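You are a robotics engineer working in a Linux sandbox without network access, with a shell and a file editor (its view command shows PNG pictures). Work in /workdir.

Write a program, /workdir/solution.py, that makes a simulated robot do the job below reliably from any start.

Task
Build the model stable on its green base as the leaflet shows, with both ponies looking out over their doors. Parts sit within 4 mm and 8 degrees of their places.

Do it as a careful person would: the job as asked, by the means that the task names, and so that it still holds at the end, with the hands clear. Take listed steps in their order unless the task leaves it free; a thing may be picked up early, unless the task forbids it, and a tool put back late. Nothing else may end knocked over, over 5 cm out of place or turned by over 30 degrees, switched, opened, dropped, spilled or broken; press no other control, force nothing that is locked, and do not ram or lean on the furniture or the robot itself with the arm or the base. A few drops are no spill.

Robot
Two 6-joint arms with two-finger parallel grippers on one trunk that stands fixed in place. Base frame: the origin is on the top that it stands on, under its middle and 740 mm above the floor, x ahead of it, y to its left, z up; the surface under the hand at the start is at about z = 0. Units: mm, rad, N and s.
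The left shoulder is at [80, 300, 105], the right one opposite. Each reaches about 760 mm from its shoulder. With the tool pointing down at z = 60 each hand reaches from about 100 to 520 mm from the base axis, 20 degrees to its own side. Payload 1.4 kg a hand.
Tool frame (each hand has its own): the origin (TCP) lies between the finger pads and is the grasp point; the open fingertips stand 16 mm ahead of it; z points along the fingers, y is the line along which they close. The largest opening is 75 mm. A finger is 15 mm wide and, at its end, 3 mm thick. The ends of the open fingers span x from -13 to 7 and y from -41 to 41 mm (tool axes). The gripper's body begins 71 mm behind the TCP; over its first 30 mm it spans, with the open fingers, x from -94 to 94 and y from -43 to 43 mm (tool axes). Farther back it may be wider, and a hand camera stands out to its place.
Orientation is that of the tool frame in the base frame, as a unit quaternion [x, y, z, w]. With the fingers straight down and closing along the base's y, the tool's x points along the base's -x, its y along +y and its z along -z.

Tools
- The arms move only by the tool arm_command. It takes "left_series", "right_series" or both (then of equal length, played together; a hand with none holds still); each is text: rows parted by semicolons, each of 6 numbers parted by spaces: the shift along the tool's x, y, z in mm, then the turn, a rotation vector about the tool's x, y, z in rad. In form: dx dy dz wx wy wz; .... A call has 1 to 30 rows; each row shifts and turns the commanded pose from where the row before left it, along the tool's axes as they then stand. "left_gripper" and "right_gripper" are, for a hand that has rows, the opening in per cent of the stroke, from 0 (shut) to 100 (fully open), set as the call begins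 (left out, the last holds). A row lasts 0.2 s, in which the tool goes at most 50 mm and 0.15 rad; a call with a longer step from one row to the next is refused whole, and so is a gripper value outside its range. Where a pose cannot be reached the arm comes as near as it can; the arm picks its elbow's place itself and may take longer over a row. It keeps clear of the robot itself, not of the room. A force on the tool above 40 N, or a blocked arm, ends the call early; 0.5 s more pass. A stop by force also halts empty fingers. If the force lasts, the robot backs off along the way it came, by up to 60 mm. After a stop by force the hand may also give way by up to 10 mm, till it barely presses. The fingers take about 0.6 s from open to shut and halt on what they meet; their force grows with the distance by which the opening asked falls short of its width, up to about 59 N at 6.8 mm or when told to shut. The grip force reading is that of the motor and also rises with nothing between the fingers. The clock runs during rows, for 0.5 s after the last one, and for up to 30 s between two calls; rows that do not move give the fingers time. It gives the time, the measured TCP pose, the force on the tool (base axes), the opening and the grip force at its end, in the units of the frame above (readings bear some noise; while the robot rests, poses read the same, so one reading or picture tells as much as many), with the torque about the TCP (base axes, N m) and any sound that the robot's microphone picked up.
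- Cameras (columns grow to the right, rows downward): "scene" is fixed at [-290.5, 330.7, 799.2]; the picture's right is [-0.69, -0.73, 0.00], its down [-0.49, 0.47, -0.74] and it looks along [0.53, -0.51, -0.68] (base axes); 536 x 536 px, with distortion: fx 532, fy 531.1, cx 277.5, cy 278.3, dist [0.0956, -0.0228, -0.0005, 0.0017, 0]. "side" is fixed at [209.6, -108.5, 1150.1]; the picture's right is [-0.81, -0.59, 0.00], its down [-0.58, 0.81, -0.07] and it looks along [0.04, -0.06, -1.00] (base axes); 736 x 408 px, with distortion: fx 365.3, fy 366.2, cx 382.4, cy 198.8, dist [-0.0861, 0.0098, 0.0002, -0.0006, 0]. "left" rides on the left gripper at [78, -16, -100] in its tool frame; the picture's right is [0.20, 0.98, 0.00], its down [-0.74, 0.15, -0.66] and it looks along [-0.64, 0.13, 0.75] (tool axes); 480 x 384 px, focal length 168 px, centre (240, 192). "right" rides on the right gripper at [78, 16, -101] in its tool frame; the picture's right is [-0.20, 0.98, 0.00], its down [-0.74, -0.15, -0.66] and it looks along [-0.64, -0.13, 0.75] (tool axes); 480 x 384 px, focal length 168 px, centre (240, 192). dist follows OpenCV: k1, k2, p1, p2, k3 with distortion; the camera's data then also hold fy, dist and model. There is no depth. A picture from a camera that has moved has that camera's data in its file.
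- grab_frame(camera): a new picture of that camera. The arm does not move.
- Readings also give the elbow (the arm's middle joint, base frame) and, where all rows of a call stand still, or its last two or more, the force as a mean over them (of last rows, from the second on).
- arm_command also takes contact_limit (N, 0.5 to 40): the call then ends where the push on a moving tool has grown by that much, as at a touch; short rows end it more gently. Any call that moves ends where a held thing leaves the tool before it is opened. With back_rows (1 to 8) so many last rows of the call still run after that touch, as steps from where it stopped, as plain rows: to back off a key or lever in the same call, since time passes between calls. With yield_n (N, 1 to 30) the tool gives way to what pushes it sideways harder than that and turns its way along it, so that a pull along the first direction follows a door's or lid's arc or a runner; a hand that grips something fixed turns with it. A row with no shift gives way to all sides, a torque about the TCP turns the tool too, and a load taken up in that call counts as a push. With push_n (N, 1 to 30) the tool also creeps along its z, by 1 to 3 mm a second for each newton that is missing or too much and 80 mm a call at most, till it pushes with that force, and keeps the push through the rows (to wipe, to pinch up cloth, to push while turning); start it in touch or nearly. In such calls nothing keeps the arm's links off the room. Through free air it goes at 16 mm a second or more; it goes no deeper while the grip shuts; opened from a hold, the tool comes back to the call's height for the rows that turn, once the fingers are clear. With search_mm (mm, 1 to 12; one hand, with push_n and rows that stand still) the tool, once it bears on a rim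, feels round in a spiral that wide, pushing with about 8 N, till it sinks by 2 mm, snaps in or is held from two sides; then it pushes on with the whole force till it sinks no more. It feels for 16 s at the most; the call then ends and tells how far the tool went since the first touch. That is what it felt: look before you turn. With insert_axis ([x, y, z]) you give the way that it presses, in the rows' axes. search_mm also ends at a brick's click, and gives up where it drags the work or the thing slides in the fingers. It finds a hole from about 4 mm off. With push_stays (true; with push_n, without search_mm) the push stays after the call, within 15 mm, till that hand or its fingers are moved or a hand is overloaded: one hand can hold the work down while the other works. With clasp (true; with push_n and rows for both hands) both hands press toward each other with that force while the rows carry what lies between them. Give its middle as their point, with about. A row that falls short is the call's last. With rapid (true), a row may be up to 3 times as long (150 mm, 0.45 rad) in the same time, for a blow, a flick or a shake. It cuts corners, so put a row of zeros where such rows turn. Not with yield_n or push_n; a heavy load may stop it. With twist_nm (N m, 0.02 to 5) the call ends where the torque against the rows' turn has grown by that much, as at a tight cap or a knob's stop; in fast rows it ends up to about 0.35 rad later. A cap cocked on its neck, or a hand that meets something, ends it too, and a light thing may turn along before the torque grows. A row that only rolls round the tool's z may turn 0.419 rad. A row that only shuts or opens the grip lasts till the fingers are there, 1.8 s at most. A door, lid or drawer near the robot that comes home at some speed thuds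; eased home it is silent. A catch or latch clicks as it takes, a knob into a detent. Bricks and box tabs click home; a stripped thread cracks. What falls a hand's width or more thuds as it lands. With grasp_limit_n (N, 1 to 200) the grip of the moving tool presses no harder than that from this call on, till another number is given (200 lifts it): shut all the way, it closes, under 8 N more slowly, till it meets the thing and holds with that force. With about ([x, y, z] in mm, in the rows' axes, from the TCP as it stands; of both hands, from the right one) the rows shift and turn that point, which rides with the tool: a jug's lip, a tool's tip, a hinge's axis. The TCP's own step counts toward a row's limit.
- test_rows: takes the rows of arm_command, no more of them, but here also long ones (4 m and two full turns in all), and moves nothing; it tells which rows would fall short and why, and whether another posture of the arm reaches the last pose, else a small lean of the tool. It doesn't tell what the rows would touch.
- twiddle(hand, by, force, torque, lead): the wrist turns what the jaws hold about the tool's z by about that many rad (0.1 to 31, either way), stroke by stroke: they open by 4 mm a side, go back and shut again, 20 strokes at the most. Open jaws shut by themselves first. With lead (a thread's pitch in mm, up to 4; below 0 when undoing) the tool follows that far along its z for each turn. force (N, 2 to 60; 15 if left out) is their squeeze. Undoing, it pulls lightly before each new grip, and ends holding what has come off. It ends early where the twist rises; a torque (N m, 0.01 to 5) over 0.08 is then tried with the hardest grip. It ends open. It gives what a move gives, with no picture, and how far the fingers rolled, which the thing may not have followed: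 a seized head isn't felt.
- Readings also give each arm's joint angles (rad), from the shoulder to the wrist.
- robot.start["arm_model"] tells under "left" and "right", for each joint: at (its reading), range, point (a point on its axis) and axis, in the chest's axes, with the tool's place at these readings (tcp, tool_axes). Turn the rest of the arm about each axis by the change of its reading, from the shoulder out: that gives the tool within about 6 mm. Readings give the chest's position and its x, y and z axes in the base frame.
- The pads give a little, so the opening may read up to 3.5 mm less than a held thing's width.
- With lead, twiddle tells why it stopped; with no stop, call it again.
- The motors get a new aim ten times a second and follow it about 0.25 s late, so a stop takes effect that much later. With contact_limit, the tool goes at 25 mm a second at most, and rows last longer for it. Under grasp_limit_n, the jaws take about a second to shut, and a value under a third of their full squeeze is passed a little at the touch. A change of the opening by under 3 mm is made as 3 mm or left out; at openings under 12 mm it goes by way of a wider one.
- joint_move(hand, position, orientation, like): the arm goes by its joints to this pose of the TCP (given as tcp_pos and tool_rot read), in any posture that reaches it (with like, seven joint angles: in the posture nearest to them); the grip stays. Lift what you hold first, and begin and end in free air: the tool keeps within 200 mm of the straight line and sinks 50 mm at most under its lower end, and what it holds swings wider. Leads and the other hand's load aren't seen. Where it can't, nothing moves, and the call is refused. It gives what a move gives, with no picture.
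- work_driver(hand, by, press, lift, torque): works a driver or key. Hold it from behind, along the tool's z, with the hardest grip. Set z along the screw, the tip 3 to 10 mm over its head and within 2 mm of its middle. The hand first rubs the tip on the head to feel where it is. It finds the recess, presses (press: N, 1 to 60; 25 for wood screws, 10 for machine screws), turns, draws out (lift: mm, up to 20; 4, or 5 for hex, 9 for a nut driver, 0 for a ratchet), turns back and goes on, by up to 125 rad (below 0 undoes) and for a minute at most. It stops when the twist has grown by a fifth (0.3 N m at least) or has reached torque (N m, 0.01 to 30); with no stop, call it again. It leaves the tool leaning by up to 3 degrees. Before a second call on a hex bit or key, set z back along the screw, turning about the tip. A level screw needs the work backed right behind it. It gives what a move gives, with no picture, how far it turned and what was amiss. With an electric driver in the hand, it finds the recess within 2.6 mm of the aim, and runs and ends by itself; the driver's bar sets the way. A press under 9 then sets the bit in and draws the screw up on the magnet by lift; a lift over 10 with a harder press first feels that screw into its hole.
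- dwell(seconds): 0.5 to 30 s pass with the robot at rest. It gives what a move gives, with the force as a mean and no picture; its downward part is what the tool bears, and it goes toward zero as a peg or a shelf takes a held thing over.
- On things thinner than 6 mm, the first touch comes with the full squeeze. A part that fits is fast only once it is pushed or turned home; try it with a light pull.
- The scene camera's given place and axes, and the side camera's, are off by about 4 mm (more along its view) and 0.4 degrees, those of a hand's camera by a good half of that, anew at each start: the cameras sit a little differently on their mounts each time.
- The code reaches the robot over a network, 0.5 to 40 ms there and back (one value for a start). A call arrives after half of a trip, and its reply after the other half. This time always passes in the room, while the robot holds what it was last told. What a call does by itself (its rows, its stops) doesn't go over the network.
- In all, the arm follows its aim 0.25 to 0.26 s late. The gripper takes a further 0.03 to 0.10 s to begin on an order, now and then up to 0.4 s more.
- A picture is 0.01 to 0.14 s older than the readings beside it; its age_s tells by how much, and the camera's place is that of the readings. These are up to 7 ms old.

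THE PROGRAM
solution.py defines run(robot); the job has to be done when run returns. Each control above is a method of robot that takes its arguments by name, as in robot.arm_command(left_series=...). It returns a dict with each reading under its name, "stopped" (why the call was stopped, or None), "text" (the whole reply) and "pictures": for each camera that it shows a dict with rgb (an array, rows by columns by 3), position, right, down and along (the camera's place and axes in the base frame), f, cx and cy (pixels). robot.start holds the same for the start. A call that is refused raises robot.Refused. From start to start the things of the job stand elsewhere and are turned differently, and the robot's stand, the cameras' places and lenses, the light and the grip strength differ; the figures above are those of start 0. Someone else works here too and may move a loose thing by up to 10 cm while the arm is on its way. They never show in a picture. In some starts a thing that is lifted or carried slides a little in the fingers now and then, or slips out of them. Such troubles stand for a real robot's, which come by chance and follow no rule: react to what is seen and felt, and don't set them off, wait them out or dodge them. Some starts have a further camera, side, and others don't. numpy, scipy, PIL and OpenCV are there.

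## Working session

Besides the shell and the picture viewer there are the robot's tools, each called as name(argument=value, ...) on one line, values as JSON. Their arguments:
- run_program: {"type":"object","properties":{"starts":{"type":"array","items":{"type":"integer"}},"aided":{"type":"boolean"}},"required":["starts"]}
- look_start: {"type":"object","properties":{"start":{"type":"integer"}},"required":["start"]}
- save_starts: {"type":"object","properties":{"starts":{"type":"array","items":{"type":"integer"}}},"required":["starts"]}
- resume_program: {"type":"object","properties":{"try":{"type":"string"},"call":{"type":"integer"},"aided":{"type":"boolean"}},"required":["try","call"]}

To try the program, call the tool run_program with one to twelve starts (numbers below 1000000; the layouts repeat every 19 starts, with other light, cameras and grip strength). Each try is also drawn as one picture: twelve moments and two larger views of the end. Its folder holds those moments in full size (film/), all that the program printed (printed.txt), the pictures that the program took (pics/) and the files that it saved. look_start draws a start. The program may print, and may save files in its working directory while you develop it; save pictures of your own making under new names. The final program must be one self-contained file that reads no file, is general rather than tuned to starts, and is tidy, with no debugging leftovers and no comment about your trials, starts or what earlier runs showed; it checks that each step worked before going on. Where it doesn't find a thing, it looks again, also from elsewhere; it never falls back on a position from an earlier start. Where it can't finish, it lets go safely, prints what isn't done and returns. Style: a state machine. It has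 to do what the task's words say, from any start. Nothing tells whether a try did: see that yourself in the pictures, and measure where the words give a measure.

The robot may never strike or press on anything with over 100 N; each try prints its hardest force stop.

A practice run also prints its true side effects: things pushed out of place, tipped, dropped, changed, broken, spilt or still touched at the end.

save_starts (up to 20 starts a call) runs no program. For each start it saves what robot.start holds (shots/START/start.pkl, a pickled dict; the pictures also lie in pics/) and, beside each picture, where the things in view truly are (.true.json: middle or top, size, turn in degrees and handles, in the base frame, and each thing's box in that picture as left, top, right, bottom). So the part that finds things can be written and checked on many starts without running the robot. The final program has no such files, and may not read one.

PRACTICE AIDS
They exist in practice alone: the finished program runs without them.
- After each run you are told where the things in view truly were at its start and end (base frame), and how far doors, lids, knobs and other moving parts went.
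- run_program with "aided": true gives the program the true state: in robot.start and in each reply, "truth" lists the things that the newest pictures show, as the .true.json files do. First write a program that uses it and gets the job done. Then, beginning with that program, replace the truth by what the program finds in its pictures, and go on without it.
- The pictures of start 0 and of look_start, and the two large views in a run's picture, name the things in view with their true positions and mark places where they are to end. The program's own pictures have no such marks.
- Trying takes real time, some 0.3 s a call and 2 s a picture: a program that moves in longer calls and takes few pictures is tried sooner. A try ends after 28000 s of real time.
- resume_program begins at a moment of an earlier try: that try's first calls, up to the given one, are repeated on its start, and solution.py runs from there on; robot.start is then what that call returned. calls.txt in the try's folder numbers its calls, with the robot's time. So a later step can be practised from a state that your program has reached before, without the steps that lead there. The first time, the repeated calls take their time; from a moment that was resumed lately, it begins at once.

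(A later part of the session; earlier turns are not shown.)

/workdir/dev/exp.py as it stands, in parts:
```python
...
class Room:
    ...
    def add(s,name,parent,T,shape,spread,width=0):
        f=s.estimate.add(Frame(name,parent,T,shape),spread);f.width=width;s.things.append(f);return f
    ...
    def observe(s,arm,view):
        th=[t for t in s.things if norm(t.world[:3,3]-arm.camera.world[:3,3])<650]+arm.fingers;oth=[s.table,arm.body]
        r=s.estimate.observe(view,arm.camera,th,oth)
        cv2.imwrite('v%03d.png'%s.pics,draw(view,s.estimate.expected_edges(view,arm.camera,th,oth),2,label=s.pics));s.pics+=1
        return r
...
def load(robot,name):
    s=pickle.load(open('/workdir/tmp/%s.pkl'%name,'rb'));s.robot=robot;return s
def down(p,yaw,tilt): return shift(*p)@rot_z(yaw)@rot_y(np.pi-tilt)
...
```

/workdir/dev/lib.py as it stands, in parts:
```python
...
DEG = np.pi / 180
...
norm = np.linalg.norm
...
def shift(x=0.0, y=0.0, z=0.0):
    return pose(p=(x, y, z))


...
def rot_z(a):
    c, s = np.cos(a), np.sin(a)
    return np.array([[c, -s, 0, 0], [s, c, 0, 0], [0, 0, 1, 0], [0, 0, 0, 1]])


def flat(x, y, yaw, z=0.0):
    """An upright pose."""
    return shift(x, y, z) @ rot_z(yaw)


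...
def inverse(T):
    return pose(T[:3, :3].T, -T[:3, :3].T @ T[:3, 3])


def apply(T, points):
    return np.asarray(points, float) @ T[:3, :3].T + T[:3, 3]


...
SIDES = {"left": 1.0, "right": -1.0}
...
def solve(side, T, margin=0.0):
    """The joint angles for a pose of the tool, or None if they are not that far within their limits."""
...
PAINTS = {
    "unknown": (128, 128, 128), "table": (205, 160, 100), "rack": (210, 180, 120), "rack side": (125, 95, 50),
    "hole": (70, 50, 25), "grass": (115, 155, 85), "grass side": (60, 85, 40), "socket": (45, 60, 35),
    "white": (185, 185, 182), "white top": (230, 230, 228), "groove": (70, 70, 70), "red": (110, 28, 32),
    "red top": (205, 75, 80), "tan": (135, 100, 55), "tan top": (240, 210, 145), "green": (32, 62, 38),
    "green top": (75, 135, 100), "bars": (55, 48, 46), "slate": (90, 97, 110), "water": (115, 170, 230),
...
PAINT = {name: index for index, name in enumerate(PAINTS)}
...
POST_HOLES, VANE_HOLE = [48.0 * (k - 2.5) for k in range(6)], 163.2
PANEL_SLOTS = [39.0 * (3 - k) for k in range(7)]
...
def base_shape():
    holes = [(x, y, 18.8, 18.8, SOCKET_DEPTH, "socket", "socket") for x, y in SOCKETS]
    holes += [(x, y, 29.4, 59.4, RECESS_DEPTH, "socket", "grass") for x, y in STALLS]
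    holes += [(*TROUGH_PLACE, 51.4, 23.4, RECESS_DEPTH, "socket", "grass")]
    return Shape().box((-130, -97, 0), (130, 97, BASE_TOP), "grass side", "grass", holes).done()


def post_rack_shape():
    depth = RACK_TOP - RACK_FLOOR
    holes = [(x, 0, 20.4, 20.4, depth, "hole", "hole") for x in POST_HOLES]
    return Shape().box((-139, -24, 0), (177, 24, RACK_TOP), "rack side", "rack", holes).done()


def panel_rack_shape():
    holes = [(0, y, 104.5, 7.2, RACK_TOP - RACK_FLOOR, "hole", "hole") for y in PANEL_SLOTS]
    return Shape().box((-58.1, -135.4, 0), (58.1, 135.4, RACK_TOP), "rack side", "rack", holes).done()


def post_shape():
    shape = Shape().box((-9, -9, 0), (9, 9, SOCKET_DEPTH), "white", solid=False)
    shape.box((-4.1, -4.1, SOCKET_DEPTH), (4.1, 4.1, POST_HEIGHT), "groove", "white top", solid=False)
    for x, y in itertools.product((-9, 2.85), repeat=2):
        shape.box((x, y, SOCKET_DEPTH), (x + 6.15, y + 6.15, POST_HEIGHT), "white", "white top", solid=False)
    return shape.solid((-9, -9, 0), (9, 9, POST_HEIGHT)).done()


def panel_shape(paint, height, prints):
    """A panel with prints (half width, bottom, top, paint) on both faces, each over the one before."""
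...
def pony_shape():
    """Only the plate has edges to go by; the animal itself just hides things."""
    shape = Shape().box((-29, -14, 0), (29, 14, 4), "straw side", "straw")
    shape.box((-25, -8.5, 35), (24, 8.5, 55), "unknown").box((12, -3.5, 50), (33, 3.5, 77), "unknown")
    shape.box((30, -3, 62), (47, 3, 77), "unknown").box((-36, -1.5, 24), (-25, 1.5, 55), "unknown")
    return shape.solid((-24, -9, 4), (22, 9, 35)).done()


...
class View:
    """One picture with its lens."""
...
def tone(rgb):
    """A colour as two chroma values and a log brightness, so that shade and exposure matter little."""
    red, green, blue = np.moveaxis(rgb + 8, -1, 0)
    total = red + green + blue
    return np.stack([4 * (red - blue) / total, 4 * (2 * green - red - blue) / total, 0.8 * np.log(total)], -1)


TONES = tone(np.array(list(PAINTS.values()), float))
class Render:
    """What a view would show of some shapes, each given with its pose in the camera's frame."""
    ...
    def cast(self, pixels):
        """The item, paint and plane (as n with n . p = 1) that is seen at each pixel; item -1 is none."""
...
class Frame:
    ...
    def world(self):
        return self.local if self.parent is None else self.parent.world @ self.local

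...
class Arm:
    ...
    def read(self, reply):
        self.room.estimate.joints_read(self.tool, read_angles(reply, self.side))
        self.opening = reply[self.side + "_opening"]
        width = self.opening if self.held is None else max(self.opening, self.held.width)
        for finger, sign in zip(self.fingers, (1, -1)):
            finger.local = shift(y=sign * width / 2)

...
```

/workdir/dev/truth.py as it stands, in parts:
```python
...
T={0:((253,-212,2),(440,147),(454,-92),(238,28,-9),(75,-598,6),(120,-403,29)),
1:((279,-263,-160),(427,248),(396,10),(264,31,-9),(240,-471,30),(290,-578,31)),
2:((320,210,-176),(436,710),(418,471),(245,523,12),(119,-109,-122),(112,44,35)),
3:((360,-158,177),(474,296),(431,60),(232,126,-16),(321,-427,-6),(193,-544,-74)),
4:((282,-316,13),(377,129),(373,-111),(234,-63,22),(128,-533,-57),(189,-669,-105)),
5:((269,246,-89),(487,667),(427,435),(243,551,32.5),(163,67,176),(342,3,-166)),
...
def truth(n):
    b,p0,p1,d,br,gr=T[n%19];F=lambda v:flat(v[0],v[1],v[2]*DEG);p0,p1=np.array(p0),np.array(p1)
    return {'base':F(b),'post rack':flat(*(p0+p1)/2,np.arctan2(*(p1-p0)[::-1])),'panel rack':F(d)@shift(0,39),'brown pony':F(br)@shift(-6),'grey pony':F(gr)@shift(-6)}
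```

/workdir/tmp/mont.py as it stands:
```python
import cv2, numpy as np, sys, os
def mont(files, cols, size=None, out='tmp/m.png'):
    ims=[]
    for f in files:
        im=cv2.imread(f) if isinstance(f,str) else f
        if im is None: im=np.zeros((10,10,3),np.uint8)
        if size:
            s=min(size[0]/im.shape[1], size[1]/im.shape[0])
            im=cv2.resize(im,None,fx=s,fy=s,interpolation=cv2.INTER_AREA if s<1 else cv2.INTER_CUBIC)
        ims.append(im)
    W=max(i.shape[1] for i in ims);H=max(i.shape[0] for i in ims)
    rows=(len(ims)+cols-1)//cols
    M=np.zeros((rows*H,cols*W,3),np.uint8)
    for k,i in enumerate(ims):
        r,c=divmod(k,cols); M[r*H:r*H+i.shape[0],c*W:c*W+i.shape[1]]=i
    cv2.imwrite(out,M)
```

View /workdir/tmp/m.png

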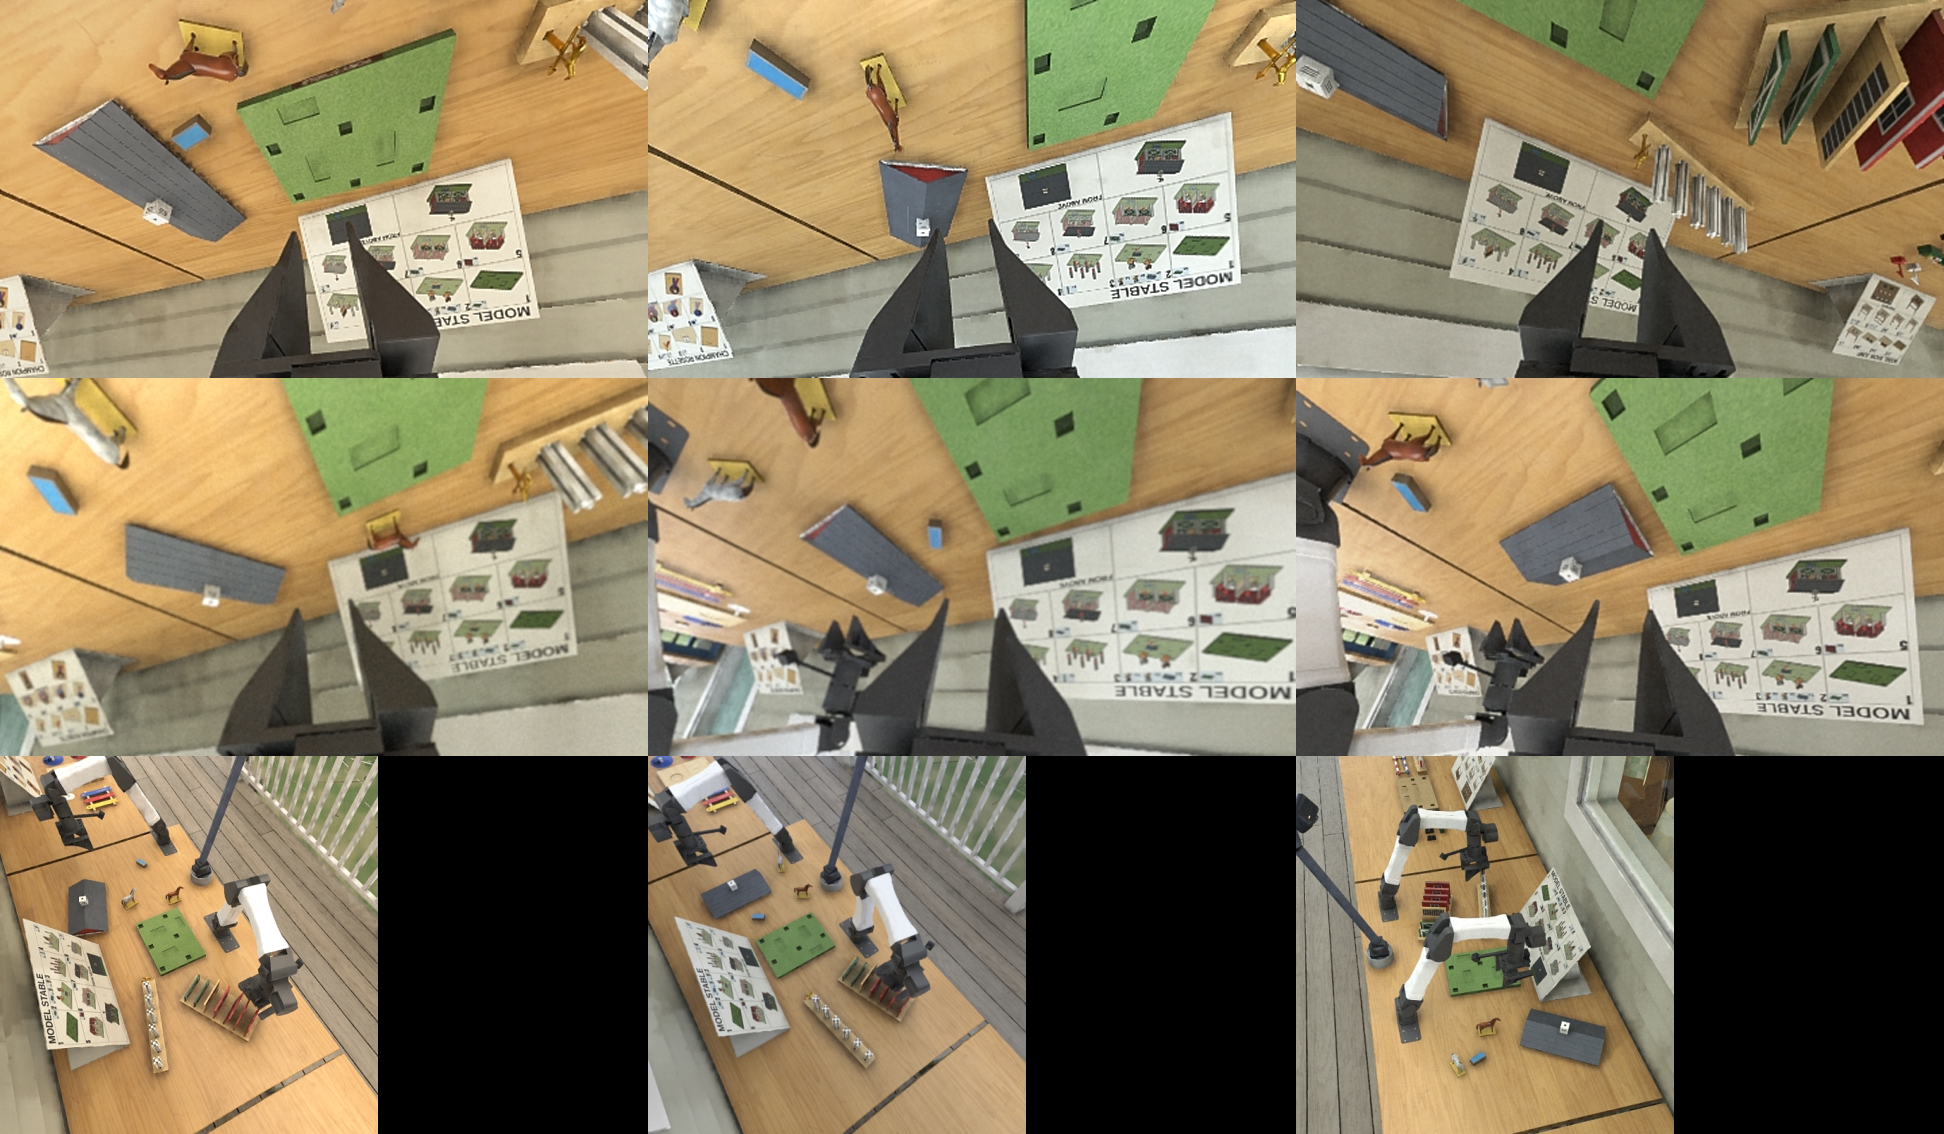

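```bash
cd /workdir; cat > dev/off.py <<'EOF'
# offline helpers on the survey logs
import sys,glob;sys.path.insert(0,'/workdir/dev');sys.path.insert(0,'/workdir/tmp')
from exp import *
from truth import truth
from mont import mont
def fake(start,h,q,op):
    r=dict(start);s=-SIDES[h]
    r[h+'_joint angles']=[s*q[0],q[1],0,q[2],q[3],s*q[4]+np.pi/2,s*q[5]];r[h+'_opening']=op;return r
def survey_log(n):
    L=pickle.load(open(glob.glob('/workdir/runs/01[345]_start%d/survey.pkl'%n)[0],'rb'))
    st=pickle.load(open('/workdir/shots/%d/start.pkl'%n,'rb'));out=[];r=st
    if n==7: L=[L[i] for i in (0,1,2,3,6,7,8,9,10,11,12,15,16,17)]
    for h,q,op,p in L:
        if h=='right' and out[-1][0]=='left': r=fake(r,'left',solve('left',shift(60,300)@rot_z(60*DEG)@down((200,0,200),0,15*DEG)),30)
        r=fake(r,h,q,op);out.append((h,r,p))
    return st,out
EOF
cat > tmp/s1.py <<'EOF'
import sys;sys.path.insert(0,'/workdir/dev')
from off import *
class Rb: pass
wall=panel_shape('red',100,[(50.4,95.2,99.9,'white'),(17.2,53,82.5,'white'),(14.5,55.5,80,'unknown')]);div=panel_shape('tan',100,[(42.5,59.2,92.5,'bars')]);door=panel_shape('green',56,[(44,0,55,'white'),(38,5,50,'unknown')])
stats={};cams={}
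for n in (7,3,5,11,18,2,0,13):
    st,L=survey_log(n);rb=Rb();rb.start=st;R=Room(rb,n);T=truth(n);S=(1,1,0,0,0,.01)
    R.add('base',None,T['base'],base_shape(),S);pr=R.add('pr',None,T['post rack'],post_rack_shape(),S);wr=R.add('wr',None,T['panel rack'],panel_rack_shape(),S)
    for x in POST_HOLES: R.add('post',pr,shift(x,0,5),post_shape(),np.zeros(6))
    for y,sh in zip(PANEL_SLOTS,[wall]*4+[div]+[door]*2): R.add('panel',wr,shift(0,y,5),sh,np.zeros(6))
    for k in('brown pony','grey pony'): R.add(k,None,T[k],pony_shape(),S)
    for rep in range(2):
      for i in (12,13,8,7,9,10,11,6,0,1,5,2,3,4):
        h,r,p=L[i];A=R.arms[h];A.read(r);v=View(p)
        th=[t for t in R.things if norm(t.world[:3,3]-A.camera.world[:3,3])<650]+A.fingers
        res=R.estimate.observe(v,A.camera,th,[R.table,A.body])
        if rep:
            cams[n,i]=A.camera.world.copy()
            e,f=np.sum([res[t] for t in th[:-2]]+[(0,0)],0)
            if e<100 or f<.55*e: continue
            px=np.mgrid[2:480:3,2:260:3].reshape(2,-1).T.astype(float);back=inverse(A.camera.world)
            Rn=Render(v,[(t.shape,back@t.world) for t in th+[A.body]]);it,pa,_=Rn.cast(px);ok=np.ones(len(px),bool)
            for d in((1.2,0),(-1.2,0),(0,1.2),(0,-1.2)): ok&=Rn.cast(px+d)[1]==pa
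            t=tone(v.rgb);wood=(abs(t[...,0]-.85)<.4)&(abs(t[...,1]-.1)<.2)&(t[...,2]>4.3)
            med=np.median(v.rgb[wood],0);stats.setdefault('med',[]).append(tone(med)[None])
            c=tone(v.rgb[px[:,1].astype(int),px[:,0].astype(int)]*np.array(PAINTS['table'])/med)
            for name,k in PAINT.items(): stats.setdefault(name,[]).append(c[ok&(pa==k)&(it>=0)])
    print(n,[ (R.arms[h].tool.errors[:6]/DEG).round(1) for h in SIDES])
pickle.dump(cams,open('tmp/cams.pkl','wb'))
for k,v in stats.items():
    v=np.vstack(v)
    if len(v)>10: print('%-11s'%k,len(v),np.percentile(v,[10,50,90],axis=0).T.round(2).tolist(),TONES[PAINT[k]] if k in PAINT else '')
EOF
time python tmp/s1.py
```

```text
7 [array([-0.6, -0.2,  0.1,  0.4, -1.3, -1.3]), array([-1.5,  1. , -0.2,  3. , -0.5, -0.5])]
3 [array([ 0. , -0.1,  0.3, -0.4,  0.3,  0.3]), array([-0.2,  0. ,  0.3,  0. , -1.3, -2.6])]
5 [array([ 0.5, -0.5, -0.2, -1. ,  0.7, -2.4]), array([-2.7, -0.4,  0.3, -0.2, -2.7,  0.1])]
11 [array([-0.4, -1. ,  0.3, -1.9, -1. , -3.1]), array([-0.5, -0.2, -0.3,  0. , -0.7,  1.9])]
18 [array([-0.6, -0.2,  0.1, -0.3, -1.6, -0.3]), array([ 2.2, -1.7,  0.5, -1.9,  1.2,  2.3])]
2 [array([0.6, 0. , 0.1, 0.2, 1.9, 1.4]), array([-1.1, -1.2,  0.9, -0.4, -2.8,  1.4])]
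0 [array([ 0.2,  0.2, -0. ,  1.2, -0.6, -0.1]), array([ 0.9, -0.8,  0.3, -0.7,  1.8,  3. ])]
13 [array([-0.9, -1.1, -0.1, -2.2, -0.5, -2.7]), array([-0.8,  1.2, -0.3,  2.2,  0.4, -1.8])]
med         73 [[0.66, 0.76, 0.89], [0.1, 0.14, 0.17], [4.86, 4.97, 5.07]] 
unknown     46038 [[0.1, 0.23, 0.84], [-0.02, 0.08, 0.18], [4.01, 4.42, 5.03]] [0.   0.   4.81]
rack        18189 [[0.62, 0.72, 0.81], [0.1, 0.16, 0.2], [4.5, 4.9, 5.09]] [0.67 0.22 5.02]
rack side   5555 [[0.84, 0.93, 1.02], [0.08, 0.12, 0.17], [4.55, 4.68, 4.81]] [1.02 0.2  4.55]
grass       69810 [[0.37, 0.42, 0.51], [0.84, 0.91, 0.97], [4.67, 4.78, 4.85]] [0.32 1.16 4.75]
grass side  1213 [[0.48, 0.61, 0.91], [0.08, 0.79, 1.05], [4.03, 4.23, 4.44]] [0.38 1.34 4.27]
socket      1937 [[0.33, 0.41, 0.58], [0.68, 0.86, 1.32], [3.76, 4.15, 4.37]] [0.24 0.98 4.08]
white       12491 [[0.15, 0.24, 0.38], [0.02, 0.06, 0.11], [4.56, 4.97, 5.19]] [0.02 0.02 5.08]
white top   112 [[0.01, 0.14, 0.23], [-0.0, 0.04, 0.09], [5.13, 5.26, 5.36]] [0.01 0.01 5.25]
groove      287 [[0.18, 0.26, 0.35], [0.03, 0.07, 0.13], [4.2, 4.41, 4.79]] [0.   0.   4.36]
red         13700 [[1.21, 1.58, 1.84], [-1.41, -1.2, -0.75], [3.84, 4.13, 4.53]] [ 1.61 -1.77  4.21]
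red top     1278 [[1.08, 1.32, 1.46], [-1.18, -1.06, -0.82], [4.61, 4.73, 4.84]] [ 1.3  -1.41  4.76]
tan         4657 [[0.83, 0.94, 1.08], [0.05, 0.14, 0.2], [4.18, 4.51, 4.85]] [1.02 0.13 4.6 ]
tan top     359 [[0.52, 0.67, 0.77], [0.14, 0.19, 0.27], [5.09, 5.18, 5.24]] [0.61 0.23 5.14]
green       627 [[0.11, 0.33, 0.67], [0.47, 0.84, 1.12], [3.88, 4.18, 4.5]] [-0.15  1.38  4.04]
green top   784 [[0.01, 0.09, 0.28], [0.69, 0.88, 1.07], [4.39, 4.56, 4.69]] [-0.3   1.14  4.65]
bars        3129 [[0.25, 0.47, 0.76], [-0.13, 0.03, 0.11], [3.73, 4.08, 4.59]] [ 0.21 -0.12  4.12]
straw       1839 [[0.88, 1.01, 1.13], [0.29, 0.42, 0.46], [4.61, 4.87, 4.98]] [0.97 0.63 4.93]
finger      27911 [[0.14, 0.23, 0.39], [-0.01, 0.05, 0.12], [4.04, 4.22, 4.34]] [-0.04 -0.04  4.2 ]
real	0m20.830s
user	0m41.101s
sys	0m0.196s
```

```bash
cd /workdir; cat > tmp/s2.py <<'EOF'
import sys;sys.path.insert(0,'/workdir/dev')
from off import *
from scipy.optimize import least_squares
cams=pickle.load(open('tmp/cams.pkl','rb'))
D={(7,12):[(298,215),(511,159),(538,318),(328,342)],(3,12):[(986-648,177),(1230-648,112),(1241-648,283),None],(5,5):[(1485-1296,119),None,None,(1450-1296,275)],(2,6):[(1648-1296,590-378),(1909-1296,529-378),(1923-1296,724-378),None],(11,12):[(329,561-378),None,(577,650-378),None]}
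def model(x,k):
    w,h,l=x[:3];T=flat(*x[3+3*k:6+3*k]);return apply(T,[(0,-w/2,0),(0,w/2,0),(l,w/2,h),(l,-w/2,h)])
def res(x):
    r=[]
    for k,(key,px) in enumerate(D.items()):
        P=apply(inverse(cams[key]),model(x,k));uv=P[:,:2]/P[:,2:]*167.6+(239.5,191.5)
        for a,b in zip(uv,px):
            if b: r+=list(a-((np.array(b)+.5)/1.35-.5))
    return r
x=np.r_[300,280,100,550,-250,0,550,-150,0,550,250,0,550,250,0,550,-250,0]
s=least_squares(res,x);print(s.x,s.fun)
for k in range(5): print(model(s.x,k)[:2,:2].ravel())
EOF
python tmp/s2.py; cat shots/3/pics/000_scene.json | head -50 | tr -d '\n ' | head -c 900
```

```text
[ 424.83  262.28  150.96  554.85 -229.53   -0.    546.7  -135.91   -0.04  552.56  349.47   -0.04  552.17  220.78   -0.    567.43 -181.72   -0.08] [ 0.52 -0.12 -0.22  0.14 -0.26 -2.24 -0.23 -0.22 -0.07  0.29  0.44 -0.01 -0.47 -0.65  0.08 -0.18 -0.24  1.2   0.12 -0.41 -0.23  0.17  0.22 -0.32 -0.36 -0.03  0.64  2.37]
[ 553.82 -441.94  555.87  -17.12]
[ 537.53 -348.12  555.87   76.31]
[545.05 137.19 560.06 561.75]
[552.03   8.36 552.31 433.19]
[ 550.21 -393.43  584.66   30.  ]
{"position":[92.8,-1387.0,1496.9],"right":[0.9703,-0.2417,0.0],"down":[-0.1798,-0.7215,-0.6687],"along":[0.1616,0.6488,-0.7436],"f":730.5,"cx":277.5,"cy":278.3,"fy":729.3,"dist":[0.0956,-0.0228,-0.0005,0.0017,0],"model":"radial","age_s":0.039}
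```

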